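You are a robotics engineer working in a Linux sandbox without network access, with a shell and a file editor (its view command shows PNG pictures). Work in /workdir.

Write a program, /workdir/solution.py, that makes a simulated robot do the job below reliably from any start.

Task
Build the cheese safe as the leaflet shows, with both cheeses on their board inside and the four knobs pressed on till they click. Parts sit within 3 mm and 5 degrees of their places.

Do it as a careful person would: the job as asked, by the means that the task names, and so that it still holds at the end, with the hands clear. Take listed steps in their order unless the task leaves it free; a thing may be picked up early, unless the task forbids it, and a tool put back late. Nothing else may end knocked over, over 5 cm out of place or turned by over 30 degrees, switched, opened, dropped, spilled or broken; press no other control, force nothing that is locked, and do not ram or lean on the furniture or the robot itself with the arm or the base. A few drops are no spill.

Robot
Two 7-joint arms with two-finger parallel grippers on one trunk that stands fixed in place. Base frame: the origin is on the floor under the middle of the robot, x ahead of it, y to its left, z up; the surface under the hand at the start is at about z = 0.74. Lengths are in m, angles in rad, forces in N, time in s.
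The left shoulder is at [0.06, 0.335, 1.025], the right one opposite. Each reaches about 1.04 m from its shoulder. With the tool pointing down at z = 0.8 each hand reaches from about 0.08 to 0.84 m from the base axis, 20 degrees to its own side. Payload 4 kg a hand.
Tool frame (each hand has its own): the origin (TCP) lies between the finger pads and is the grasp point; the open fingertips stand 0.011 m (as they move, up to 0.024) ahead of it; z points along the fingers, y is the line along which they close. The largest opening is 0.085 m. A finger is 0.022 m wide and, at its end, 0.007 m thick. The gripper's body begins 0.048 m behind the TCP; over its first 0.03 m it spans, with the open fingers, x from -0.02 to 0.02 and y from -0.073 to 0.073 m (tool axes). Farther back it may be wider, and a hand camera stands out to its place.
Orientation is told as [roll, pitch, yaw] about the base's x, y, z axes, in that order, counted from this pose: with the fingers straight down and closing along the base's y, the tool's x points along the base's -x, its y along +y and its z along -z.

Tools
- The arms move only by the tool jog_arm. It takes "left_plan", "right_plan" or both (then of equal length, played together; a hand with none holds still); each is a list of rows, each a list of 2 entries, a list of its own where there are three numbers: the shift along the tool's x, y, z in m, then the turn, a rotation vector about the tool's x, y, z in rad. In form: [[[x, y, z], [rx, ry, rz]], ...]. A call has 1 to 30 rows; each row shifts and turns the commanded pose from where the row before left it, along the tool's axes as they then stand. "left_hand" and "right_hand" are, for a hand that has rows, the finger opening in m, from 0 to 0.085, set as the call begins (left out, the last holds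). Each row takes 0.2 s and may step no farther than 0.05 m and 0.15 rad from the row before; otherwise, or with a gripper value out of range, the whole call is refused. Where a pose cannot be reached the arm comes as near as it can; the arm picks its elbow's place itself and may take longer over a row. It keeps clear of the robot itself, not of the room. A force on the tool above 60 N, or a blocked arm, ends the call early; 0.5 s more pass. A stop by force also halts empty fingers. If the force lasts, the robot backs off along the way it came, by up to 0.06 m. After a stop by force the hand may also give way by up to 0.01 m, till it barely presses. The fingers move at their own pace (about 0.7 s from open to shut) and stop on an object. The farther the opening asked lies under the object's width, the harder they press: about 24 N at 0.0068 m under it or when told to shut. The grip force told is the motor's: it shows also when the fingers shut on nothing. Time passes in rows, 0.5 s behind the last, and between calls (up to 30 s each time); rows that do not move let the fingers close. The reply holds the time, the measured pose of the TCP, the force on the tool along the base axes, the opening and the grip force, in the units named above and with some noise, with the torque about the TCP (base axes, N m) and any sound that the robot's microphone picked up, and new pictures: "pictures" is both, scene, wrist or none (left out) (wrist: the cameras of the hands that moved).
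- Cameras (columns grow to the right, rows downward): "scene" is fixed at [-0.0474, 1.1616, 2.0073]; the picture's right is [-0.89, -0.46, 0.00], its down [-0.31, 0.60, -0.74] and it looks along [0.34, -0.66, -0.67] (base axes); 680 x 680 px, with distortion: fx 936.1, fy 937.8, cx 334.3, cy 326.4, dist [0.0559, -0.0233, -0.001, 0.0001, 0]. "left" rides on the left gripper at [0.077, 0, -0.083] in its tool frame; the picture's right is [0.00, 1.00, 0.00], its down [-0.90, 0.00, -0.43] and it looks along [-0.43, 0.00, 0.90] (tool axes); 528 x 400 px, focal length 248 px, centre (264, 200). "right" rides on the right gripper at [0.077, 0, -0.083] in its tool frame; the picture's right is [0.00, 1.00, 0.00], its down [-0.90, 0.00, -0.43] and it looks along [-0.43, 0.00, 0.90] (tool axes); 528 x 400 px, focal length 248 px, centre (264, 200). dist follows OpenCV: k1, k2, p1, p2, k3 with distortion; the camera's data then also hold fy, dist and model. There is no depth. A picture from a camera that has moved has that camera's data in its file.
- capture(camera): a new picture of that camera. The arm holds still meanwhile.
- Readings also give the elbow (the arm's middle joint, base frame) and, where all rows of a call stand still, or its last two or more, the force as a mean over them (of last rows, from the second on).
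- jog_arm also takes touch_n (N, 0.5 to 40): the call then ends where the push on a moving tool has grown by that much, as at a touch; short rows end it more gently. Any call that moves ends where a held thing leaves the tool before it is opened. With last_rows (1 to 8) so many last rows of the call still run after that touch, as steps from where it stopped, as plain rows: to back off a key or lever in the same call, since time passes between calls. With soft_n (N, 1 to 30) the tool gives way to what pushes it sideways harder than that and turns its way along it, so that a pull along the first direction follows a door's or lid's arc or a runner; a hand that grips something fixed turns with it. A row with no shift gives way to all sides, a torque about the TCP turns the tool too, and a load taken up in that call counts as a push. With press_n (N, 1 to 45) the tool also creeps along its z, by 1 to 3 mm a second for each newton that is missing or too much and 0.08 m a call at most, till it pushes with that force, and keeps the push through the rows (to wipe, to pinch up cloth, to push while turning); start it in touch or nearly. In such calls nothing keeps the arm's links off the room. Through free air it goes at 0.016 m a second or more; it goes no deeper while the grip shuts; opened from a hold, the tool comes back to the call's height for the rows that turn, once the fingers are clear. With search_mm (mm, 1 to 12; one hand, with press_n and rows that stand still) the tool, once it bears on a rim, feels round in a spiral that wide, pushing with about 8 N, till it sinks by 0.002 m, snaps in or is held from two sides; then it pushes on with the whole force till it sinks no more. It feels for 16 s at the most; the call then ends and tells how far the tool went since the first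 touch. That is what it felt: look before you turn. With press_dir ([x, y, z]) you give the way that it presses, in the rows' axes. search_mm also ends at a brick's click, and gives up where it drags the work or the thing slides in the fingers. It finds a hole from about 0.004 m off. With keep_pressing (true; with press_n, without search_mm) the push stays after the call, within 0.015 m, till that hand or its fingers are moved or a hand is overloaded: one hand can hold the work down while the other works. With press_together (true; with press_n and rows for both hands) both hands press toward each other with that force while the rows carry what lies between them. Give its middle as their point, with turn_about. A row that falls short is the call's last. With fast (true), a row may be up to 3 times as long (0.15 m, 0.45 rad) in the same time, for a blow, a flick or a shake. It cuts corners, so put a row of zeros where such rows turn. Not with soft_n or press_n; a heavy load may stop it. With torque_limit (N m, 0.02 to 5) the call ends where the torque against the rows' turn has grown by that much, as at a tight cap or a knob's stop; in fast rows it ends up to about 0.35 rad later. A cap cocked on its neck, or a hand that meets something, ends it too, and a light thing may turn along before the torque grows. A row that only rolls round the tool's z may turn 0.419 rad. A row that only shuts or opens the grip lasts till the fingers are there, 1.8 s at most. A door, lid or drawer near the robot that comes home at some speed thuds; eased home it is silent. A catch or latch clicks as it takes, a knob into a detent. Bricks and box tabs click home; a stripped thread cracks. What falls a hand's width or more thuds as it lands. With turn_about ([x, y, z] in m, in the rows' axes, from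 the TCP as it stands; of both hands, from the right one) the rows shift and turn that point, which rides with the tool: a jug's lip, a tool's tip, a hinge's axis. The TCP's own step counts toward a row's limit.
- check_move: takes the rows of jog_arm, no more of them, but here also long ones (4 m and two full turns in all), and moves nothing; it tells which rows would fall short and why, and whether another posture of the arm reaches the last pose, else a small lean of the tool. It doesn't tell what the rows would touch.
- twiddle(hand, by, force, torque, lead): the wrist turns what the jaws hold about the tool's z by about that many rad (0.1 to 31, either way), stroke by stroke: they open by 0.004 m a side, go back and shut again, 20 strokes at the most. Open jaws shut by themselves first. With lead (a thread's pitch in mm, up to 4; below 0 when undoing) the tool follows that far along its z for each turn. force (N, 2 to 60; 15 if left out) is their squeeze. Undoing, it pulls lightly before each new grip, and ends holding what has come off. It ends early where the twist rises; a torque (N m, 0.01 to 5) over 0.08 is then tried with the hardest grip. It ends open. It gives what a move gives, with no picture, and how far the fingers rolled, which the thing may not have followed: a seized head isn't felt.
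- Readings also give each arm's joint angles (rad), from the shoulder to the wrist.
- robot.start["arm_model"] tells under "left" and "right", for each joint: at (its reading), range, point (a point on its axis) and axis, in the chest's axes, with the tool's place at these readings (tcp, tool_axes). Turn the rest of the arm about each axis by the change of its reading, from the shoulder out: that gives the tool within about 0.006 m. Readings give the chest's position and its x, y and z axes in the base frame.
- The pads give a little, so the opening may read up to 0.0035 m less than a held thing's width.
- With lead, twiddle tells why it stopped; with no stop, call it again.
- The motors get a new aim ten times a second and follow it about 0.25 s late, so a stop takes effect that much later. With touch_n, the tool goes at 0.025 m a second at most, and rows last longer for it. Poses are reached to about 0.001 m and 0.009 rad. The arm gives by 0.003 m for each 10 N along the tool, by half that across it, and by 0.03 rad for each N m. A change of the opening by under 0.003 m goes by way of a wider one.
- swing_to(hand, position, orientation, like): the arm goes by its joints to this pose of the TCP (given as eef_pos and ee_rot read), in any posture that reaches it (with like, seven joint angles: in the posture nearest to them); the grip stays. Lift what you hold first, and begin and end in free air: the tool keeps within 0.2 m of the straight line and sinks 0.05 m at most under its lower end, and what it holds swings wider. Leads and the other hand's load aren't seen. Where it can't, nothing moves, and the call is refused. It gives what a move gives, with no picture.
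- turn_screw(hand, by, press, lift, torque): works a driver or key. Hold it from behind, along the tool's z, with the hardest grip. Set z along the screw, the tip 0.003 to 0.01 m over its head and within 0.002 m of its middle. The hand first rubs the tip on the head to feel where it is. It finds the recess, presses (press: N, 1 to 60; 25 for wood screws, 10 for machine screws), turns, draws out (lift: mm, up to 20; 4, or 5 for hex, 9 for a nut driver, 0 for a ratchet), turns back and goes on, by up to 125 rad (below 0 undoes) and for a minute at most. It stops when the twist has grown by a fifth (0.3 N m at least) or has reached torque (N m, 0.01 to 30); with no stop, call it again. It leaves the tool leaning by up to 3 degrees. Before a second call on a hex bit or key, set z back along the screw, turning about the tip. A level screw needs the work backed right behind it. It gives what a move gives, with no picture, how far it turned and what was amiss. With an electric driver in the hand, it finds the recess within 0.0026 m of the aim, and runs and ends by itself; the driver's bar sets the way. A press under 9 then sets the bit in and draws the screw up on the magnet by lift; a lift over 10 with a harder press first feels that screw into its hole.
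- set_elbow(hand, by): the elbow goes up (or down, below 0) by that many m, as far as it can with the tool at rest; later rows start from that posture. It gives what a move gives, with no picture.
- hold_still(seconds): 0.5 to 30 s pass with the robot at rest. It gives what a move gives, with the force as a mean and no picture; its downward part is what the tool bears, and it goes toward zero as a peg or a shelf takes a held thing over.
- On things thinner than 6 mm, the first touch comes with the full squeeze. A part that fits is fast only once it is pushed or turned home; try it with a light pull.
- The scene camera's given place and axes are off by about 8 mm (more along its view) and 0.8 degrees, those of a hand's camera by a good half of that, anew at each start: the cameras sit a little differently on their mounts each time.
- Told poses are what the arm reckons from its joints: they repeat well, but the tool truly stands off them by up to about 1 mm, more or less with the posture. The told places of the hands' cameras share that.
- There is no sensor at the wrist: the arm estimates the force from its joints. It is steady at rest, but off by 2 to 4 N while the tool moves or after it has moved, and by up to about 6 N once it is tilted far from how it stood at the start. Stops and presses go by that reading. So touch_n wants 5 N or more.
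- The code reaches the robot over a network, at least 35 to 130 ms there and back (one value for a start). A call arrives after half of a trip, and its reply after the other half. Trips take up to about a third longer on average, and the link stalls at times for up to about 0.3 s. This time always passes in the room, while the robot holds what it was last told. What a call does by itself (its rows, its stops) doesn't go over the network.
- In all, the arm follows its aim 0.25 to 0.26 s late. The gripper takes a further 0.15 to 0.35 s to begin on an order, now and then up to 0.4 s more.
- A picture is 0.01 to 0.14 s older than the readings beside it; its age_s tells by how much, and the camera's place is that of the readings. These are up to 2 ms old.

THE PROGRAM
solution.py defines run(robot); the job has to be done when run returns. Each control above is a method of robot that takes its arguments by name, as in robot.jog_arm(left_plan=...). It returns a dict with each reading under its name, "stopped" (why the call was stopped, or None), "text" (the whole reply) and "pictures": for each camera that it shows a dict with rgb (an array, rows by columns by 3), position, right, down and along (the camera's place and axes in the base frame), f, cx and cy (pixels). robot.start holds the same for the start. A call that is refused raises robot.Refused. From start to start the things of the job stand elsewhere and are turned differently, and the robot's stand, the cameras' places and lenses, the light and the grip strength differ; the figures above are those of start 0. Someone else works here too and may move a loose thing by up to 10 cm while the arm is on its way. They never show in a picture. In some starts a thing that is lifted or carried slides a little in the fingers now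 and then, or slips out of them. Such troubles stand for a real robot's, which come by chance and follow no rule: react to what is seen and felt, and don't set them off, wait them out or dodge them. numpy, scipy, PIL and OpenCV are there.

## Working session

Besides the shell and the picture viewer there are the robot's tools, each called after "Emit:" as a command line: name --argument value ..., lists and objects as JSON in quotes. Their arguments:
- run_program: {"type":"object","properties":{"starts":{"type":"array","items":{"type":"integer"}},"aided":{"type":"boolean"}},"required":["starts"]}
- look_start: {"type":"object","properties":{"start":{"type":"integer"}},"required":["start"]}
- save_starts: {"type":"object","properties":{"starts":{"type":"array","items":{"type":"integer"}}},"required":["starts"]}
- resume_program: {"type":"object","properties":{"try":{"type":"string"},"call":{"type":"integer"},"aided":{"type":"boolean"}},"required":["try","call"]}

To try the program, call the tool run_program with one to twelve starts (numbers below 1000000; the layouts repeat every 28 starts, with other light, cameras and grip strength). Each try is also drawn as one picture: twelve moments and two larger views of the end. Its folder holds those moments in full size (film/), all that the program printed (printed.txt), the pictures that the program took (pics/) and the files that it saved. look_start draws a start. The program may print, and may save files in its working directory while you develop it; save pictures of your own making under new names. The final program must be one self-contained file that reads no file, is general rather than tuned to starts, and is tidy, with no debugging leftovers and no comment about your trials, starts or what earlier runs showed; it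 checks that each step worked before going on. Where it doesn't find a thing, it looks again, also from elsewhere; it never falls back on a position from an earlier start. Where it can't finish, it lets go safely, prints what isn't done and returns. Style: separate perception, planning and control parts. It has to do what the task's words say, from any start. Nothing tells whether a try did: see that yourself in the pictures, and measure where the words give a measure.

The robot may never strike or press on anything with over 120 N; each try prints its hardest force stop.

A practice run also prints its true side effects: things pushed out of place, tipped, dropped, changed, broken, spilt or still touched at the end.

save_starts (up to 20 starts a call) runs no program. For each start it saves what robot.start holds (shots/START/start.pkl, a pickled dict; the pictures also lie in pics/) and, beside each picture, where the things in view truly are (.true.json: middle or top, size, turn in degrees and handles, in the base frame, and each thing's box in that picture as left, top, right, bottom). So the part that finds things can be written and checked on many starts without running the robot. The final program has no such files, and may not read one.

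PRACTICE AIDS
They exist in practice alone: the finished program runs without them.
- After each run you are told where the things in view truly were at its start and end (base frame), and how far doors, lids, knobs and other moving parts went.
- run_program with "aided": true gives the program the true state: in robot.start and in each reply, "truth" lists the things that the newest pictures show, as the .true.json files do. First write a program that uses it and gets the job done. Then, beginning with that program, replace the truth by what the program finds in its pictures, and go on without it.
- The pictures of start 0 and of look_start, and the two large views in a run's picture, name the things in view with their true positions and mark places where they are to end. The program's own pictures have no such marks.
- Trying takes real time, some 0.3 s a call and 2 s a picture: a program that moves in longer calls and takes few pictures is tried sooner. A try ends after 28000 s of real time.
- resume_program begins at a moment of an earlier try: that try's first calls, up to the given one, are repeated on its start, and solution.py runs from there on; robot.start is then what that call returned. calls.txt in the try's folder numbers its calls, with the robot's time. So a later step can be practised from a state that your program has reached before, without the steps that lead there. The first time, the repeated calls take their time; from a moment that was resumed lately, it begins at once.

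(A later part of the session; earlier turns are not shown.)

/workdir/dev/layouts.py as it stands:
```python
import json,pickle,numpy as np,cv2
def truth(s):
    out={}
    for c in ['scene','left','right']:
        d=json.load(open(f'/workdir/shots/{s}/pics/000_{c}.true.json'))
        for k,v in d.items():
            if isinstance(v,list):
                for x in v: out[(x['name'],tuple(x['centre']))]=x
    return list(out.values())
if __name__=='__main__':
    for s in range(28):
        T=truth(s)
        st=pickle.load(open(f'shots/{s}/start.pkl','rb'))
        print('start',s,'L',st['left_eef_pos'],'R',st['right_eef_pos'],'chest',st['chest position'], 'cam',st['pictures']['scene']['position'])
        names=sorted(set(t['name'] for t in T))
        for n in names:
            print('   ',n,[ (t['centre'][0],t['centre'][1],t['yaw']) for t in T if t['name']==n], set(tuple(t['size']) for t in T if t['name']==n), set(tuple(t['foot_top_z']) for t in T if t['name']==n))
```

```bash
cd /workdir/dev; sed -n 1,330p src/45_planner.py
```

```text
@dataclass(eq=False)
class Grip:
    """Where the point between the pads sits in a thing's frame, and how wide the thing is there.

    A pinch takes a panel's rail from the flat side, with one fingertip down on the gauze; outward is
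    the way along the tool's y to the other finger. For other grips it is zero.
    """
    pads: np.ndarray
    width: float
    opening: float
    cost: float = 0.0
    outward: int = 0

    @cached_property
    def tool(self):
        return self.pads @ inverse(pads_in_tool(self.width))

    @cached_property
    def onset(self):
        """Where the tool is brought with open fingers; for a pinch just off the panel, with the outer finger ahead."""
        if not self.outward:
            return self.tool
        roll = self.outward * 7 * DEG * self.tool[:3, 0]
        return turned(self.tool @ pose(-6 * MM * Z), roll, apply(self.pads, 4 * MM * Z))


def pads_in_tool(width):
    return pose((fingertip(width) - 10 * MM) * Z)


def along_pads(change):
    """The part of a change, told in the tool's axes, that shut fingers leave free."""
    return pose(change[:3, 3] * (X + Z), turn(turn_vector(change[:3, :3]) * Y))


@dataclass(eq=False)
class Handling:
    """How a kind of part is gripped and how deep it goes into its seat; the measures are in mm."""
    name: str
    heights: tuple
    widths: tuple
    spare: float
    depth: float
    steepest: float = 60
    lean: float = 0

    def spread(self, heights, pitches, back=0.0):
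        """Grips at headings all round a part; the later heights and the pitches that hide its foot cost more."""
        grips = []
        for (index, width), pitch, height in itertools.product(enumerate(self.widths), pitches, heights):
            pads = hand_pose(height * MM * Z, 2 * np.pi * index / len(self.widths), pitch * DEG) @ pose(-back * MM * Z)
            cost = max(pitch - self.steepest, 0) / 20 + 0.2 * heights.index(height) + back / 20
            grips.append(Grip(pads, width * MM, (width + self.spare) * MM, cost))
        return grips

    def crosswise(self, *heights):
        """Grips from the side, as for a part that lies flat."""
        plain, pitches = replace(self, steepest=180, spare=10), np.r_[-130:-45:10, 50:135:10]
        return [grip for back in (0, 3) for grip in plain.spread(heights, pitches, back)]

    @cached_property
    def grips(self):
        """The grips by which the part goes into its seat."""
        return self.spread(self.heights, range(-40, 61, 5))

    @cached_property
    def rescues(self):
        """The grips by which it is taken up after a fall; on posts and panels they leave the top to the other hand."""
        shape = PARTS[self.name]
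        if shape is POST:
            return self.crosswise(42, 32)
        if "panel" not in self.name:
            return replace(self, spare=13).spread(self.heights, np.r_[-40:66:5, 70:135:10], 4.5) + self.grips
        length, inset, grips = shape.size[0], (RAIL - 1) / 2 * MM, []
        rails = [(np.array([x, 0, inset]), -Z) for x in np.array([0, -0.18, 0.18, -0.32, 0.32]) * length]
        rails += [(np.array([side * (length / 2 - inset), 0, 25 * MM]), side * X) for side in (-1, 1)]
        for index, (point, out) in enumerate(rails):
            for face, way in itertools.product((Y, -Y), (1, -1)):
                across = np.c_[np.cross(way * out, face), way * out, face]
                pads = pose(point - 9 * MM * face, across)
                grips.append(Grip(pads, RAIL * MM, 18 * MM, 0.8 + 0.08 * min(index, 5), way))
            for way, pitch, deep in itertools.product((1, -1), (-25, 0, 25), (7, 1)):
                edgeways = np.c_[np.cross(way * Y, -out), way * Y, -out] @ turn(pitch * DEG * Y)
                grips.append(Grip(pose(point - deep * MM * out, edgeways), 6 * MM, 22 * MM, 0.2 * (deep == 1)))
        return grips

    @cached_property
    def relays(self):
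        """The grips by which it is moved to a better place on the table."""
        return self.crosswise(60, 45, 75, 28, 94) if self.name == "post" else self.rescues


HANDLING = {handling.name: handling for handling in (
    Handling("board", heights=(22, 26), widths=(44, 14) * 2, spare=24, depth=5),
    Handling("cheese", heights=(13.5, 17), widths=(44.5,) * 24, spare=22, depth=0),
    Handling("post", heights=(78, 88), widths=(22,) * 4, spare=14, depth=TENON, steepest=15),
    Handling("short panel", heights=(68, 80), widths=(6, 6), spare=16, depth=90, steepest=5, lean=13 * DEG),
    Handling("long panel", heights=(68, 80), widths=(6, 6), spare=16, depth=90, steepest=5, lean=13 * DEG),
    Handling("roof", heights=(25, 32), widths=(32,) * 24, spare=24, depth=21),
    Handling("knob", heights=(14, 18), widths=(23,) * 24, spare=22, depth=12))}


@dataclass(eq=False)
class Seat:
    """A place for a part: its pose on the carrier (or on the table), and the seats whose parts guide it there."""
    name: str
    carrier: Thing
    offset: np.ndarray
    guides: tuple = ()
    part: Thing = None
    done: bool = False
    clicked: bool = False

    @property
    def drawn(self):
        """The pose for the part, as the leaflet draws it."""
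        return self.carrier.pose @ self.offset if self.carrier else self.offset

    @property
    def goal(self):
        """The pose for the part, after where its guides really stand."""
        goal, guides = self.drawn, [guide for guide in self.guides if guide.part]
        if not guides:
            return goal
        tops = [guide.part.shape.size[2] * Z for guide in guides]
        meant = np.array([apply(guide.drawn, top) @ (1, 1j, 0) for guide, top in zip(guides, tops)])
        found = np.array([apply(guide.part.pose, top) @ (1, 1j, 0) for guide, top in zip(guides, tops)])
        yaw = np.angle(np.vdot(meant - meant.mean(), found - found.mean()))
        shift = found.mean() - meant.mean()
        return shifted(turned(goal, yaw * Z, goal[:3, 3]), (shift.real, shift.imag, 0))

    @property
    def spins(self):
        """The turns about the upright with which the part may sit here."""
        ways = PARTS[self.name].symmetry if self.carrier else 0
        ways = 4 if self.carrier and self.carrier.shape is POST_RACK else ways
        return np.linspace(0, 2 * np.pi, ways or 24, endpoint=False)

    def spun(self, spin):
        goal = self.goal
        return turned(goal, spin * Z, apply(goal, PARTS[self.name].centre))

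    @property
    def depth(self):
        """How far the part goes in."""
        if not self.carrier:
            return 0
        return (HANDLING[self.name].depth if self.carrier.shape is BASE else TENON) * MM

    @property
    def hover(self):
        """How far above its goal the part is clear of all that it has to pass."""
        return self.depth + (29 if self.guides and "panel" in self.name else 15) * MM

    def holds(self, part, distance=2.5 * MM, angle=4 * DEG):
        """Whether a part is in this place."""
        error, shape = inverse(self.goal) @ part.pose, part.shape
        twisted = abs(wrapped(shape.symmetry * yaw_of(error))) / max(shape.symmetry, 1)
        off = np.linalg.norm(apply(error, shape.centre) - shape.centre)
        return off < distance and max(tilt_of(error), twisted) < angle


def leaflet_seats(base):
    """The seats in the order of the leaflet's steps; within a step, the farthest comes first."""
    def seat(name, x, y, z, yaw=0.0, guides=()):
        return Seat(name, base, upright(x * MM, y * MM, z * MM, yaw), tuple(guides))

    def panel(name, index):
        ends = posts[index - 1], posts[index]
        return seat(name, *(CORNERS[index - 1] + CORNERS[index]) / 2, BASE_TOP, (index + 1) * np.pi / 2, ends)

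    eaves = BASE_TOP - TENON + POST_TOP
    board = [seat("board", 0, 0, BASE_TOP)]
    cheeses = [seat("cheese", x, 0, BASE_TOP + 8, guides=board) for x in (-34, 34)]
    posts = [seat("post", *at, BASE_TOP - TENON, index * np.pi / 2) for index, at in enumerate(CORNERS)]
    knobs = [seat("knob", *at, eaves + PLATE, guides=[post]) for at, post in zip(CORNERS, posts)]
    steps = [board, cheeses, posts, [panel("short panel", 0), panel("short panel", 2)],
             [panel("long panel", 1), panel("long panel", 3)], [seat("roof", 0, 0, eaves, guides=posts)], knobs]
    return [seat for step in steps for seat in sorted(step, key=lambda seat: -seat.drawn[0, 3])]


@dataclass
class Pick:
    """Which arm takes which thing by which grip."""
    cost: float
    arm: "Arm"
    thing: Thing
    grip: Grip


@dataclass
class Transfer(Pick):
    """A pick and the seat that it leads to; with a giver, the other arm hands the thing over at the meeting pose."""
    seat: Seat
    spin: float
    giver: Pick = None
    meeting: np.ndarray = None


class Load(NamedTuple):
    """A thing in the hand, its pose in the tool frame, the grip that was meant, and its pose before it was taken."""
    thing: Thing
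    hold: np.ndarray
    grip: Grip
    origin: np.ndarray

    @property
    def actual(self):
        """The grip as it is after the thing has slid along the pads or swung about them."""
        error = inverse(self.grip.pads) @ inverse(self.hold) @ pads_in_tool(self.grip.width)
        return replace(self.grip, pads=self.grip.pads @ along_pads(error), outward=0)


class Relief:
    """How high the table and the things on it stand, on a grid; the things are widened by a margin."""

    CELL = 5 * MM
    CORNER = np.array([-0.5, -1.5])

    def __init__(self, floor, points, margin):
        heights = np.full((400, 600), floor)
        np.maximum.at(heights, self.cells(points), points[:, 2])
        reach = 2 * round(margin / self.CELL) + 1
        self.heights = cv2.dilate(heights, cv2.getStructuringElement(cv2.MORPH_ELLIPSE, (reach, reach)))

    def cells(self, points):
        return tuple(np.clip(((points[:, :2] - self.CORNER) / self.CELL).astype(int), 0, (399, 599)).T)

    def depth(self, points):
        """How far the points have to rise to be above it all."""
        return np.max(self.heights[self.cells(points)] - points[:, 2])


class Paths:
    """Finds ways for the hands among the things on the bench."""

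    CLEAR = 20 * MM
    SAG = 20 * MM

    def __init__(self, bench):
        self.bench = bench

    def points(self, *without):
        return np.vstack([thing.skin for thing in self.bench.things if thing not in without])

    def relief(self, *without):
        return Relief(self.bench.height, self.points(*without), self.CLEAR)

    def route(self, linkage, angles, start, end, opening, load=None):
        """A path that crosses just over all things on the way, and one that comes down from there to the end; or None.

        A load is kept low, so that it doesn't fall far, but with room under it to slide in the fingers.
        """
        relief, body, lowest = self.relief(load and load.thing), hand_points(opening), 0
        if not load:
            lowest = max(start[2, 3], end[2, 3], self.points(*self.bench.named("leaflet"))[:, 2].max() + 0.05)

        def height(tool):
            eased = linkage.eased(tool)
            sunk = relief.depth(apply(eased @ load.hold, load.thing.shape.skin)) + self.SAG if load else -np.inf
            return max(tool[2, 3] + max(relief.depth(apply(eased, body)), sunk) + self.CLEAR, lowest)

        least = yaw_of(end @ inverse(start))
        for spin in (least, least - np.copysign(2 * np.pi, least)):
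            unspun = turned(end, -spin * Z, end[:3, 3])
            length, angle = gap(start, unspun)
            count = int(max(length / (0.019 if load else 0.04), (abs(spin) + angle) / 0.13)) + 1
            across = [between(start, unspun, share) for share in np.linspace(0, 1, count + 1)]
            across = [turned(tool, spin * Z * index / count, tool[:3, 3]) for index, tool in enumerate(across)]
            heights = ndimage.maximum_filter1d([height(tool) for tool in across], 3)
            heights[[0, -1]] = np.maximum(heights[[0, -1]], (start[2, 3], end[2, 3]))
            heights = np.max(heights - 0.025 * np.abs(np.subtract.outer(*[np.arange(count + 1)] * 2)), axis=1)
            across = [shifted(tool, (z - tool[2, 3]) * Z) for tool, z in zip(across, heights)]
            legs = [start, *across], [across[-1], end]
            over, down = ([linkage.eased(tool) for tool in stepped(leg, 0.04, 0.14)] for leg in legs)
            if linkage.follows(over + down, angles):
                return over, down
        return None

    def gateway(self, linkage, end, height, opening, load=None):
        """A pose at a height that the arm can swing to, and the route from there to the end; or None."""
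        above = shifted(end, max(height - end[2, 3], 0) * Z)
        plumb = hand_pose(above[:3, 3], yaw_of(end))
        for share, back in itertools.product((0, 0.3, 0.6, 1), (0, 0.1)):
            gate = linkage.eased(shifted(between(above, plumb, share), -back * X))
            if (angles := linkage.posture(gate)) is not None:
                if route := self.route(linkage, angles, gate, end, opening, load):
                    return gate, route
        return None

    def nooks(self):
        """The points beside and in the big things at which a small one is hidden from afar."""
        base, = self.bench.named("base")
        sides = np.array([X, -X, Y, -Y]) * (BASE.size / 2 + 20 * MM)
        middles = [thing.centre for thing in self.bench.named("panel rack", "post rack", "base")]
        return [*apply(base.pose, sides), *middles]

    def lookouts(self, arms, thing, spot):
        """Poses from which a hand camera shows a thing at a spot from several sides, each with its arm."""
        relief, height, found = self.relief(), self.bench.height + 0.18 + 0.35 * thing.shape.size.max(), []
        for heading in np.array([40, -40, 130, -130]) * DEG:
            tool = hand_pose((*spot[:2], height), heading) @ pose(0.05 * X)
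            arm = min(arms, key=lambda arm: np.linalg.norm(arm.linkage.stretch(tool)))
            tool = shifted(tool, max(relief.depth(apply(arm.linkage.eased(tool), hand_points(0.085))) + 0.05, 0) * Z)
            if arm.linkage.posture(arm.linkage.eased(tool)) is not None:
                found.append((arm, arm.linkage.eased(tool)))
        return sorted(found, key=lambda lookout: lookout[0].outward)

    def watchposts(self, watcher, worker, point):
        """Poses from which one arm's camera shows the flat side of what the other holds at a point, the best first."""
        relief, bones, posts = self.relief(), worker.linkage.bones(worker.angles), []
        for heading, pitch, distance in itertools.product(range(-165, 181, 15), (55, 40), (0.22, 0.28)):
            tool = hand_pose(point, heading * DEG, pitch * DEG) @ pose(-distance * Z)
            facing = abs(tool[:3, 2] @ worker.tool[:3, 1])
            if facing > 0.3 and relief.depth(apply(tool, hand_points(0.085))) < -0.07:
                if (angles := watcher.linkage.posture(tool)) is not None:
                    way = np.linspace(watcher.angles, angles, 9)
                    apart = min(cdist(watcher.linkage.bones(step), bones).min() for step in way)
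                    posts += [(facing + 4 * min(apart, 0.26) - 4 * distance, tool)] * int(apart > 0.19)
        return [tool for _, tool in sorted(posts, key=lambda post: -post[0])]


class Planner(Paths):
    """Chooses arms, grips and the places by way of which a part gets to its seat."""

    DRAW = 25 * MM
    REACH_IN = 90 * MM
```

```bash
cd /workdir/dev; sed -n 331,620p src/45_planner.py
```

```text
    def strain(self, linkage, tools, rise, lean=0.0):
        """How awkward each of some poses is, coming straight down by rise; endless where it is out of reach."""
        stretch = linkage.stretch(tools)
        length = np.linalg.norm(stretch, axis=-1)
        over = np.maximum(length, np.linalg.norm(stretch + rise * Z, axis=-1)) - linkage.REACH
        wrist = wrapped(np.arctan2(tools[..., 1, 0], tools[..., 0, 0]) - linkage.bearing(tools))
        tilt = np.arccos(np.clip(-tools[..., 2, 2], -1, 1))
        cost = tilt ** 2 + 0.01 * wrist ** 2 + 3 * np.maximum(over + 0.015, 0) + 15 * np.maximum(over, 0)
        cramped = (length < 0.33) | (np.linalg.norm((stretch + linkage.shoulder)[..., :2], axis=-1) < 0.29)
        possible = (over <= lean * linkage.WRIST) & (tilt < 66 * DEG) & (np.abs(tools[..., 2, 1]) < 0.8) & ~cramped
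        return np.where(possible, cost + 2 * tools[..., 2, 1] ** 2, np.inf)

    def taking(self, arm, thing, grips):
        """The strain of taking a thing by each of some grips."""
        tools = thing.pose @ np.array([grip.tool for grip in grips])
        return self.strain(arm.linkage, tools, self.DRAW, HANDLING[thing.name].lean) + [grip.cost for grip in grips]

    def setting(self, arm, seat, grips, hover):
        """The strain of filling a seat, for each of its spins and each of some grips."""
        places = np.array([seat.spun(spin) for spin in seat.spins])
        return self.strain(arm.linkage, places[:, None] @ np.array([grip.tool for grip in grips]), hover)

    def crowding(self, arm, thing, place, grip, rise, holder):
        """A cost for how near the hand comes to things on its way down to a grip; endless where it can't go."""
        linkage, tool, boxes = arm.linkage, place @ grip.onset, hand_boxes(grip.opening)
        tools = [linkage.eased(shifted(tool, up * lane(tool))) for up in (0, 0.012, 0.025, 0.05, 0.08, 0.12, 0.17)]
        corners = np.vstack([box_corners(box) for box in (*boxes, *finger_boxes(grip.width)[:2])])
        if apply(tools[0], corners)[:, 2].min() < self.bench.height + MM:
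            return np.inf
        close = np.vstack([apply(place, thing.shape.skin), *([holder.skin] if holder else [])])
        others, room = self.points(thing, holder), 12 * MM
        for index, frame in enumerate(map(inverse, tools)):
            room = box_distance(boxes, apply(frame, others), room)
            if room < 2 * MM or index < 3 and box_distance(boxes, apply(frame, close), 2 * MM) < MM:
                return np.inf
        rises = 0, rise, self.bench.height + 0.25 - tool[2, 3]
        if any(linkage.posture(linkage.eased(shifted(tool, up * Z))) is None for up in rises):
            return np.inf
        return (12 * MM - room) ** 2 * 4e3 + (15 * self.hollow(others, place @ grip.pads) if grip.outward else 0)

    def hollow(self, points, pads):
        """How much air there is behind a panel where it is to be pinched, so that it would give way."""
        behind = apply(pads, 12 * MM * Z)
        return min(behind[2] - self.bench.height, np.linalg.norm(points - behind, axis=1).min())

    def transfer(self, arms, things, seat, grips, hover=None):
        """The easiest way for one arm to bring one of the things, which are alike, to a seat; or None."""
        hover, options, known, best = seat.hover if hover is None else hover, [], {}, None
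        for arm, thing in itertools.product(arms, things):
            costs = self.setting(arm, seat, grips, hover) + self.taking(arm, thing, grips)
            options += [Transfer(costs[row, column], arm, thing, grips[column], seat, spin)
                        for row, spin in enumerate(seat.spins) for column in np.flatnonzero(np.isfinite(costs[row]))]

        def crowding(option, place, rise, holder):
            key = option.arm, option.thing, tuple((place @ option.grip.tool)[:3].round(3).ravel() + 0)
            if key not in known:
                known[key] = self.crowding(option.arm, option.thing, place, option.grip, rise, holder)
            return known[key]

        for option in sorted(options, key=lambda option: option.cost):
            if best and option.cost > best.cost - 0.02:
                break
            option.cost += crowding(option, option.thing.pose, self.DRAW, option.thing.holder)
            if np.isfinite(option.cost):
                option.cost += crowding(option, seat.spun(option.spin), hover, seat.carrier)
            if option.cost < (best.cost if best else np.inf):
                best = option
        return best

    def allows(self, plan, grip):
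        """Whether a transfer can be carried through with another grip."""
        seat, place = plan.seat, plan.seat.spun(plan.spin)
        strain = self.strain(plan.arm.linkage, place @ grip.tool, seat.hover)
        return np.isfinite(strain + self.crowding(plan.arm, plan.thing, place, grip, seat.hover, seat.carrier))

    def picks(self, arm, thing, grips):
        """The easiest few ways for an arm to take a thing up."""
        costs = self.taking(arm, thing, grips)
        picks = (Pick(costs[index] + self.crowding(arm, thing, thing.pose, grips[index], self.DRAW, thing.holder),
                      arm, thing, grips[index]) for index in np.argsort(costs) if np.isfinite(costs[index]))
        return easiest(picks)

    def placings(self, arm, thing, seat, grips):
        """The easiest few ways for an arm that has a thing in its hand to put it into a seat."""
        def placing(row, column):
            spin, grip = seat.spins[row], grips[column]
            crowding = self.crowding(arm, thing, seat.spun(spin), grip, seat.hover, seat.carrier)
            return Transfer(costs[row, column] + crowding, arm, thing, grip, seat, spin)

        costs = self.setting(arm, seat, grips, seat.hover) + [grip.cost for grip in grips]
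        cells = zip(*np.unravel_index(np.argsort(costs, axis=None), costs.shape))
        return easiest(placing(*cell) for cell in cells if np.isfinite(costs[cell]))

    def meeting(self, giver, taker):
        """A pose in free air, as low as may be, at which one hand can take a thing from the other; or None."""
        left, right = (pick.grip.tool for pick in sorted((giver, taker), key=lambda pick: -pick.arm.outward))
        coming = [taker.grip.tool @ pose(-back * Z) for back in np.linspace(0, self.REACH_IN, 4)]
        if abs(left[:3, 2] @ right[:3, 2]) > 0.99:
            return None
        for tool in coming:
            fingers = apply(inverse(giver.grip.tool) @ tool, hand_points(taker.grip.opening))
            if box_distance(hand_boxes(giver.grip.opening), fingers) < 12 * MM:
                return None
        ahead, across = unit(left[:3, 2] + right[:3, 2]), unit(left[:3, 2] - right[:3, 2])
        own = pose((left[:3, 3] + right[:3, 3]) / 2, np.c_[np.cross(across, ahead), across, ahead])
        hands = [(giver.arm, giver.grip.tool), (taker.arm, coming[0]), (taker.arm, coming[-1])]
        body = np.vstack([giver.thing.shape.skin, *[apply(tool, hand_points(0.04)) for _, tool in hands]])
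        relief, options = self.relief(giver.thing), []
        choices = itertools.product((0.45, 0.53, 0.61), (-0.12, 0, 0.12), (0, -0.4, 0.4), (0.2, 0.6, 1.0))
        for x, y, heading, lean in choices:
            place = hand_pose((x, y, 1), heading, lean) @ inverse(own)
            place = shifted(place, (relief.depth(apply(place, body)) + 0.05) * Z)
            strain = sum(np.linalg.norm(arm.linkage.stretch(place @ tool)) for arm, tool in hands)
            options.append((place[2, 3] + 0.05 * abs(heading) + 0.1 * abs(strain - 1.5), place))
        for _, place in sorted(options, key=lambda option: option[0]):
            postures = [arm.linkage.posture(place @ tool) for arm, tool in hands]
            if all(angles is not None and abs(angles[5]) < 1.85 and abs(angles[6]) < 2.6 for angles in postures):
                return place
        return None

    def handover(self, arms, thing, seat):
        """The easiest way for one arm to take a thing up and for the other to bring it to a seat; or None."""
        handling, pairs = HANDLING[thing.name], []
        for giver, taker in itertools.permutations(arms):
            picks = self.picks(giver, thing, handling.rescues)
            pairs += itertools.product(picks, self.placings(taker, thing, seat, handling.grips) if picks else ())
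        for pick, placing in sorted(pairs, key=lambda pair: pair[0].cost + pair[1].cost):
            if (meeting := self.meeting(pick, placing)) is not None:
                return replace(placing, cost=pick.cost + placing.cost, giver=pick, meeting=meeting)
        return None

    def rack_seats(self, thing):
        """The free places for a part in its rack."""
        racks = {rack.name: rack for rack in self.bench.things}
        seats = [Seat(part.name, racks[part.holder.name], part.pose) for group in kit(0) for part in group[1:]]
        twins = [other for other in self.bench.besides(thing) if other.name == thing.name]
        return [seat for seat in seats
                if seat.name == thing.name and not any(seat.holds(twin, 15 * MM, np.pi) for twin in twins)]

    def table_seats(self, thing, attitude):
        """Some handy places on the table with room round them, for a thing that is turned like that."""
        shape, radius = thing.shape, np.linalg.norm(thing.shape.size) / 2
        spots = np.array(list(itertools.product(np.arange(0.35, 0.85, 0.02), np.arange(-0.6, 0.6, 0.02))))
        nearest = cKDTree(self.points(thing)[:, :2]).query(spots)[0]
        room = np.minimum(nearest, list(map(self.bench.margin, spots))) - radius
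        costs = np.where(room > 10 * MM, np.linalg.norm(spots - (0.5, 0), axis=1) - 5 * np.minimum(room, 0.05), np.inf)
        resting = pose(rotation=attitude[:3, :3]) @ pose(-shape.centre)
        height, seats = self.bench.height - apply(resting, shape.skin)[:, 2].min(), []
        while len(seats) < 6 and np.isfinite(costs.min()):
            spot = spots[costs.argmin()]
            seats.append(Seat(thing.name, None, shifted(resting, (*spot, height))))
            costs[np.linalg.norm(spots - spot, axis=1) < 0.1] = np.inf
        return seats

    def stowage(self, arm, load):
        """How to put the thing in the hand aside; None if there is no room."""
        thing, slender = load.thing, load.thing.shape is POST or "panel" in load.thing.name
        standing = self.rack_seats(thing) if slender else self.table_seats(thing, np.eye(4))
        for seats in (standing, self.table_seats(thing, load.origin), self.table_seats(thing, thing.pose)):
            placings = [placing for seat in seats for placing in self.placings(arm, thing, seat, [load.actual])]
            if placings:
                return min(placings, key=lambda placing: placing.cost)
        return None

    def first_move(self, arms, thing, seat, relays=2):
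        """How to begin bringing a thing to a seat, if need be by way of its rack, the other hand or the table."""
        handling, racked = HANDLING[thing.name], self.rack_seats(thing)
        if tilt_of(thing.pose) < 30 * DEG and (plan := self.transfer(arms, [thing], seat, handling.grips)):
            return plan
        if thing.holder or not any(self.picks(arm, thing, handling.relays) for arm in arms):
            return None
        for target in [seat, *racked] if racked else ():
            if plan := self.handover(arms, thing, target):
                return plan
        stages = [(np.eye(4), 0)] if relays > 0 and not racked else []
        for attitude, rest in stages + ([(thing.pose, 1)] if relays > 1 and thing.fallen else []):
            for spare in self.table_seats(thing, attitude):
                if plan := self.transfer(arms, [thing], spare, handling.relays):
                    with thing.supposed(spare.spun(plan.spin)):
                        if self.first_move(arms, thing, seat, rest):
                            return plan
        return None

    def rescue(self, arms, thing, seat):
        """The first move for a thing that lies about, whichever way up it is best regarded; or None."""
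        plans = []
        for label in (thing.pose, thing.pose @ thing.shape.flip)[:1 + (thing.shape.reversible and thing.fallen)]:
            with thing.supposed(label):
                if plan := self.first_move(arms, thing, seat):
                    plans.append((plan.cost + 2 * (plan.seat is not seat) + tilt_of(plan.seat.goal), label, plan))
        _, thing.pose, plan = min(plans, key=lambda entry: entry[0], default=(0, thing.pose, None))
        return plan

    def runs(self, carrier, longest):
        """For each way in which a thing can slide freely over the table, its shifts by 1, 2, ... cm."""
        points = self.points(*self.bench.family(carrier))

        def leeway(shift):
            place = shifted(carrier.pose, shift)
            margins = map(self.bench.margin, apply(place, box_corners(carrier.shape.boxes[0])))
            return min(box_distance(carrier.shape.boxes, apply(inverse(place), points)), *margins)

        least, lengths = min(12 * MM, leeway(0 * X) - MM), np.arange(0.01, longest + MM, 0.01)
        runs = (np.outer(lengths, turn(angle * DEG * Z) @ X) for angle in range(0, 360, 15))
        runs = (list(itertools.takewhile(lambda shift: leeway(shift) > least, run)) for run in runs)
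        return [run for run in runs if run]

    def nudges(self, thing, way):
        """Where shut fingers may be set down to move a thing that way: behind it, or on a flat panel's gauze."""
        dragged = "panel" in thing.name and abs(thing.pose[2, 1]) > 0.8
        if dragged:
            along = way @ thing.pose[:3, :3] * (X + Z)
            inside = np.min((thing.shape.size / 2 - 25 * MM)[::2] / (np.abs(along[::2]) + 1e-9))
            spot = apply(thing.pose, thing.shape.centre + inside * along) + 3 * MM * Z
        else:
            spot = thing.centre + way * (np.min((thing.skin - thing.centre) @ way) - 18 * MM)
            spot[2] = thing.skin[:, 2].min()
        tools = [hand_pose(spot + (4 + 10 * np.cos(pitch) + 11 * abs(np.sin(pitch))) * MM * Z, heading, pitch)
                 for heading in np.arange(0, 360, 15) * DEG for pitch in np.arange(-54, 55, 18) * DEG]
        return [Grip(inverse(thing.pose) @ tool, 0, 2 * MM, outward=int(dragged)) for tool in tools]

    def poke(self, arms, thing):
        """How shut fingers can get a thing that no grip takes into the open: their pick and the shift; or None."""
        points, floor = self.points(thing), thing.skin[:, 2].min()

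        def awkwardness(shift):
            spot = (thing.centre + shift)[:2]
            room = np.min(np.linalg.norm(points[:, :2] - spot, axis=1) - 0.4 * (points[:, 2] - floor))
            room = min(room - thing.shape.radii.max(), 0.03)
            return np.linalg.norm(spot - (0.55, 0)) - 8 * room - self.bench.margin(spot) / 4

        def pushes(run):
            way = unit(run[0])
            for pick in itertools.chain(*(self.picks(arm, thing, self.nudges(thing, way)) for arm in arms)):
                for shift in run[1:]:
                    place = shifted(thing.pose, shift + 10 * MM * way)
                    if np.isinf(self.crowding(pick.arm, thing, place, pick.grip, 0, None)):
                        break
                    yield awkwardness(shift) + 0.03 * pick.cost, pick, shift

        best, rated = (np.inf, None, None), [(min(map(awkwardness, run)), run) for run in self.runs(thing, 0.12)]
        for least, run in sorted(rated, key=lambda entry: entry[0]):
            if least < best[0] - 0.03:
                best = min([best, *pushes(run)], key=lambda push: push[0])
        return best[1] and best[1:]

    def base_shift(self, arms, base, seats):
        """How to slide the base so that the arms can fill all the seats; no shift where they can as it stands."""
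        tools = [np.array([seat.spun(spin) for spin in seat.spins])[:, None]
                 @ np.array([grip.tool for grip in HANDLING[seat.name].grips]) for seat in seats]

        def hardest(shift):
            return max(min(self.strain(arm.linkage, pose(shift) @ poses, seat.hover).min() for arm in arms)
                       for seat, poses in zip(seats, tools))

        if hardest(0 * X) < 0.45:
            return 0 * X
        nearer = [shift for run in self.runs(base, 0.16) for shift in run if shift[0] < 0]
        return min([0 * X, *nearer], key=lambda shift: min(hardest(shift), 9) + 2 * np.linalg.norm(shift))

    def way_clearing(self, arms, things, seat, racks):
        """A rack and a shift of it after which one of the things can be brought to the seat with ease; or None."""
        def cost(rack, shift):
            self.bench.move(rack, pose(shift))
            plans = (self.first_move(arms, thing, seat, int(thing.fallen)) for thing in things)
            least = min((plan.cost for plan in plans if plan), default=np.inf)
            self.bench.move(rack, pose(-shift))
            return least

        near = [rack for rack in racks if min(np.linalg.norm(thing.centre - rack.centre) for thing in things) < 0.3]
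        for steps in (4, 7, 10):
            options = [(cost(rack, run[-1]), rack, run[-1]) for rack in near for run in self.runs(rack, steps / 100)
                       if len(run) == steps]
            if options := [option for option in options if np.isfinite(option[0])]:
                return min(options, key=lambda option: option[0])[1:]
        return None


def first(results):
    """The first result that is something, or None."""
    return next(filter(None, results), None)


def easiest(options, count=10):
    """The first few options that are possible at all, by their cost."""
    possible = (option for option in options if np.isfinite(option.cost))
    return sorted(itertools.islice(possible, count), key=lambda option: option.cost)
```

```bash
cd /workdir/dev; cat k2.py; sed -n 1,80p k1.py; ls /tmp/fail | tail; cat lib.py | head -30
```

```text
# top views of the saved failures, and a retry of their planning
from p1 import *
def load(f):
    layout,keep,hold,i,k,outline=pickle.load(open(f,'rb'));B=Bench();B.outline=outline;B.things=unpack(keep)
    for t,h in zip(B.things,hold): t.holder=None if h is None else B.things[h]
    th=B.things[i];th.holder=None;th.fallen=bool(tilt_of(th.pose)>.2);seats=leaflet_seats(B.named('base')[0])
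    st=pickle.load(open(f'/workdir/shots/{layout}/start.pkl','rb'));return B,th,min(seats,key=lambda s:0) if 0 else seats[k],[A(st,'left'),A(st,'right')]
def top(B,th,label,half=.16,px=240):
    im=np.full((px,px,3),235,np.uint8);uv=lambda p:np.c_[(th.centre[1]-p[:,1])/half+1,(th.centre[0]-p[:,0])/half+1]*px/2
    cv2.polylines(im,[uv(B.outline).astype(np.int32)],True,(200,0,0))
    for t in sorted(B.things,key=lambda t:t.skin[:,2].max()):
        for _,c in t.shape.clouds:
            p=apply(t.pose,c);g=int(np.clip(190-(p[:,2].max()-.74)*1100,0,255));cv2.fillConvexPoly(im,cv2.convexHull(uv(p).astype(np.int32)),(255,0,0) if t is th else (g,g,g))
    a=uv(np.array([th.centre,th.centre+.03*th.pose[:3,2]])).astype(int);cv2.line(im,tuple(a[0]),tuple(a[1]),(0,0,255),1)
    cv2.putText(im,label,(2,12),0,.4,(0,100,0));return cv2.copyMakeBorder(im,1,1,1,1,0)
if __name__=='__main__':
    ims=[]
    for f in sorted(glob.glob('/tmp/fail/*.pkl')):
        B,th,seat,arms=load(f);P=Planner(B);t0=time.time();plan=P.rescue(arms,th,seat);name=os.path.basename(f)[:-4]
        poke=None if plan else P.poke(arms,th)
        print(name,th.name,plan and f'{plan.cost:.1f}',poke and (poke[1].round(2),round(poke[0].cost,1)),f'{time.time()-t0:.0f}s',end=' | ',flush=True)
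        if not (plan or poke):
            n=[len(P.picks(a,th,HANDLING[th.name].rescues)) for a in arms];ims.append(top(B,th,f'{name} {th.centre[:2].round(2)} {n}'))
    print(len(ims),'of',len(glob.glob('/tmp/fail/*.pkl')),'left')
    if not ims: sys.exit()
    ims=ims[:24];ims+=[ims[0]*0]*(-len(ims)%6);cv2.imwrite('a.png',np.vstack([np.hstack(ims[i:i+6]) for i in range(0,len(ims),6)])[...,::-1])
# offline: the whole job on a kinematic fake robot, with random drops; perception is told the truth
from p1 import *
import lib, traceback
G=lib.__dict__
class Refused(Exception): pass
class Fake:
    Refused=Refused
    def __init__(s,layout):
        s.start=dict(pickle.load(open(f'/workdir/shots/{layout}/start.pkl','rb')));s.start['pictures']={}
        s.L={k:A(s.start,k).linkage for k in('left','right')};s.q={k:np.array(s.start[k+'_joint angles']) for k in s.L}
        s.aim={k:s.L[k].forward(s.q[k])[0] for k in s.L};s.w={k:.085 for k in s.L};s.notes=[];s.job=None;s.calls=0
    def reply(s,stopped=None):
        o={'stopped':stopped}
        for k,L in s.L.items():
            T=L.forward(s.q[k])[0];o.update({k+'_eef_pos':T[:3,3],k+'_ee_rot':Rotation.from_matrix(T[:3,:3]@Arm.DOWN).as_euler('xyz'),k+'_joint angles':s.q[k],k+'_force':[0,0,0],k+'_width':s.w[k],k+'_finger_force':0})
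        return o
    def check(s,k,T,what):
        J=s.job;B=J.bench;load=J.load;skip=[load and load.thing,getattr(J,'target',None)]
        pts=np.vstack([t.skin for t in B.things if t not in skip]);boxes=hand_boxes(round(s.w[k],3))
        if box_distance(boxes,apply(inverse(T),pts),2*MM)<-1.5*MM:
            t=min((t for t in B.things if t not in skip),key=lambda t:box_distance(boxes,apply(inverse(T),t.skin)));s.note(f'HIT {what} {t.name}')
        if apply(T,np.vstack([box_corners(b) for b in boxes]))[:,2].min()<B.height-2*MM: s.note('HIT table') if 'panel' not in getattr(J,'target').name else 0
    def note(s,t):
        if t not in s.notes[-3:]: s.notes.append(t)
    def jog_arm(s,**kw):
        s.calls+=1;k='left' if 'left_plan' in kw else 'right';L=s.L[k]
        if k+'_hand' in kw: s.w[k]=kw[k+'_hand'] or getattr(s.job,'width',0)
        for i,(d,r) in enumerate(kw[k+'_plan']):
            assert np.linalg.norm(d)<=.05 and np.linalg.norm(r)<=.15
            s.aim[k]=s.aim[k]@pose(d,turn(r));q=L.solve(s.aim[k],s.q[k])
            if q is None or np.any((q<L.low)|(q>L.high)):
                q=L.posture(s.aim[k]) if q is not None and abs(q[6])<L.high[6] else None
                if q is None: s.note('SHORT');s.aim[k]=L.forward(s.q[k])[0];return s.reply()
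            s.q[k]=q
            if np.any(d) or np.any(r): s.check(k,s.aim[k],'jog')
        return s.reply()
    def swing_to(s,hand,position,orientation,like):
        s.calls+=1;L=s.L[hand];old=s.q[hand];s.q[hand]=np.array(like);s.aim[hand]=L.forward(s.q[hand])[0];s.check(hand,s.aim[hand],'swing');return s.reply()
    def hold_still(s,**kw): return s.reply()
ok=lambda *a,**k:Fit(np.eye(4),.9,100,True)
Bench.track=Bench.track_held=Bench.discord=ok;Bench.track_guide=Bench.face_grooves=lambda *a:None
class NoView: told=np.eye(4)
Arm.view=NoView();Arm.holds=lambda s,w:True;Arm.grip_gently=lambda s,w:s.shut()
def review(s,views,d=0):
    for t in s.things: t.astray=False
    return []
Bench.review=review
def lower(s,plan): s.arm.follow(shifted(s.arm.aim,-s.still_up(plan.seat)*Z));s.arm.sounds.append('snap')
Handler.lower=lower
_reach=Handler.reach
def reach(s,pick):
    s.target=pick.thing;s.width=pick.grip.width;_reach(s,pick)
Handler.reach=reach
def lying(thing,rng):
    n=thing.name;yaw=turn(rng.uniform(0,6.3)*Z)
    tilt={'post':90,'short panel':90,'long panel':90,'knob':rng.choice([83,83,83,0]),'cheese':rng.choice([0,0,0,90])}.get(n,0)
    return yaw@turn(tilt*DEG*X)@turn((rng.integers(4)*np.pi/2 if n=='post' else 0)*Z)
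def drop(J,thing,spot,rng):
    B=J.bench
    for i in range(300):
        R=lying(thing,rng);at=spot[:2]+rng.normal(size=2)*(.02+i*4e-4);P=pose((*at,0),R)@pose(-thing.shape.centre);P=shifted(P,(B.height-apply(P,thing.shape.skin)[:,2].min())*Z)
        pts=apply(P,thing.shape.skin)
        if B.margin(at)>.04 and all(box_distance(t.shape.boxes,apply(inverse(t.pose),pts))>MM and box_distance(thing.shape.boxes,apply(inverse(P),t.skin))>MM for t in B.things if t is not thing):
            thing.pose=P;thing.fallen=tilt_of(P)>.2;thing.holder=None;return
def trial(layout,seed,names,rate=1):
    rng=np.random.default_rng(seed);R=Fake(layout);J=R.job=Builder(R);B=bench_of(layout);J.bench=J.planner.bench=B
    if len(B.named('knob'))<4:
        k=Thing('knob',KNOB,np.eye(4));B.things.append(k)
        while True:
            drop(J,k,np.array([.55,0.]),rng)
            if not k.fallen: break
    J.seats=leaflet_seats(B.named('base')[0]);results=[]
    G['print']=lambda *a:R.note(' '.join(map(str,a)))
    for seat in J.seats:
        R.notes=[];t0=time.time();steps=[];saved=[(t,t.pose.copy(),t.holder) for t in B.things]
        try:
            if seat is J.seats[1]: J.bring_nearer(seat.carrier)
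            plan=J.choose(seat);saved=[(t,t.pose.copy(),t.holder) for t in B.things];th=plan.thing;dropped=seat.name in names and rng.random()<rate
            if dropped:
                u=rng.random();drop(J,th,th.centre*(1-u)+seat.goal[:3,3]*u,rng);where=f'{th.centre[:2].round(2)} yaw {np.degrees(np.arctan2(th.pose[1,2],th.pose[0,2])):.0f} t{tilt_of(th.pose)/DEG:.0f}';keep=[(t.name,t.pose.copy()) for t in B.things]
7_107_12.pkl
7_107_6.pkl
7_107_9.pkl
8_108_13.pkl
8_108_15.pkl
8_108_2.pkl
8_108_3.pkl
8_108_4.pkl
9_109_14.pkl
9_109_15.pkl
import glob,time
from util import *
from layouts import truth
exec(compile(''.join(open(f).read() for f in sorted(glob.glob('/workdir/dev/src/*.py'))),'/tmp/src.py','exec'))
open('/tmp/src.py','w').write(''.join(open(f).read() for f in sorted(glob.glob('/workdir/dev/src/*.py'))))
RUNS=['010_start35','010_start47','010_start52']+[f'011_start{n}' for n in (29,33,39,43,45,48,51,54)]
def tool_of(o,side): return pose(o[side+'_eef_pos'],Rotation.from_euler('xyz',o[side+'_ee_rot']).as_matrix()@np.diag([-1.,1,-1]))
def views_of(S,cams=None):
    cams=cams or {'left':Camera(),'right':Camera()}
    return [View(s['pic'],cams[s['side']],tool_of(s['out'],s['side']),s['out'][s['side']+'_width']) for s in S],cams
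def draw(view,things,others=(),scale=2,crop=None,gamma=0.7):
    im=cv2.resize((255*(view.rgb/255)**gamma).astype(np.uint8),None,fx=scale,fy=scale,interpolation=cv2.INTER_CUBIC)
    e=Edges(view,things,others,3)
    if len(e.points):
        _,tr=e.nearest(np.zeros(len(e.points)),0.8);uv=view.project(e.points)
        for u,t in zip(uv,tr): cv2.circle(im,tuple(np.round(((u+.5)*scale-.5)*16).astype(int).tolist()),12,(0,255,255) if t>.4 else (255,0,255),-1,cv2.LINE_AA,4)
        if crop:
            c=np.clip(((uv.min(0)+uv.max(0))/2).astype(int),crop,view.size-crop);im=im[(c[1]-crop)*scale:(c[1]+crop)*scale,(c[0]-crop)*scale:(c[0]+crop)*scale]
    return im
PANELS={100:PARTS['short panel'],148:PARTS['long panel']}
SHAPES={'base':BASE,'post':POST,'short panel':PANELS[100],'long panel':PANELS[148],'board':BOARD,'cheese':CHEESE,'roof':ROOF,'knob':KNOB,'post rack':POST_RACK,'panel rack':PANEL_RACK,'leaflet':LEAFLET}
_C={}
def run_data(run):
    if run not in _C: _C[run]=({s['n']:s for s in pics(run)},pickle.load(open(rundir(run)+'/fits.pkl','rb')))
    return _C[run]
def unpack(L): return [Thing(n,SHAPES[n],p.copy()) for n,p in L]
def view_at(run,n):
    P,F=run_data(run);s=P[n];cam=Camera();cam.balance=np.ones(3,np.float32)
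    c=[f for f in F if f['n'] in P and P[f['n']]['side']==s['side']]
    if c: cam.mount=min(c,key=lambda f:abs(f['n']-n))['mount']
```

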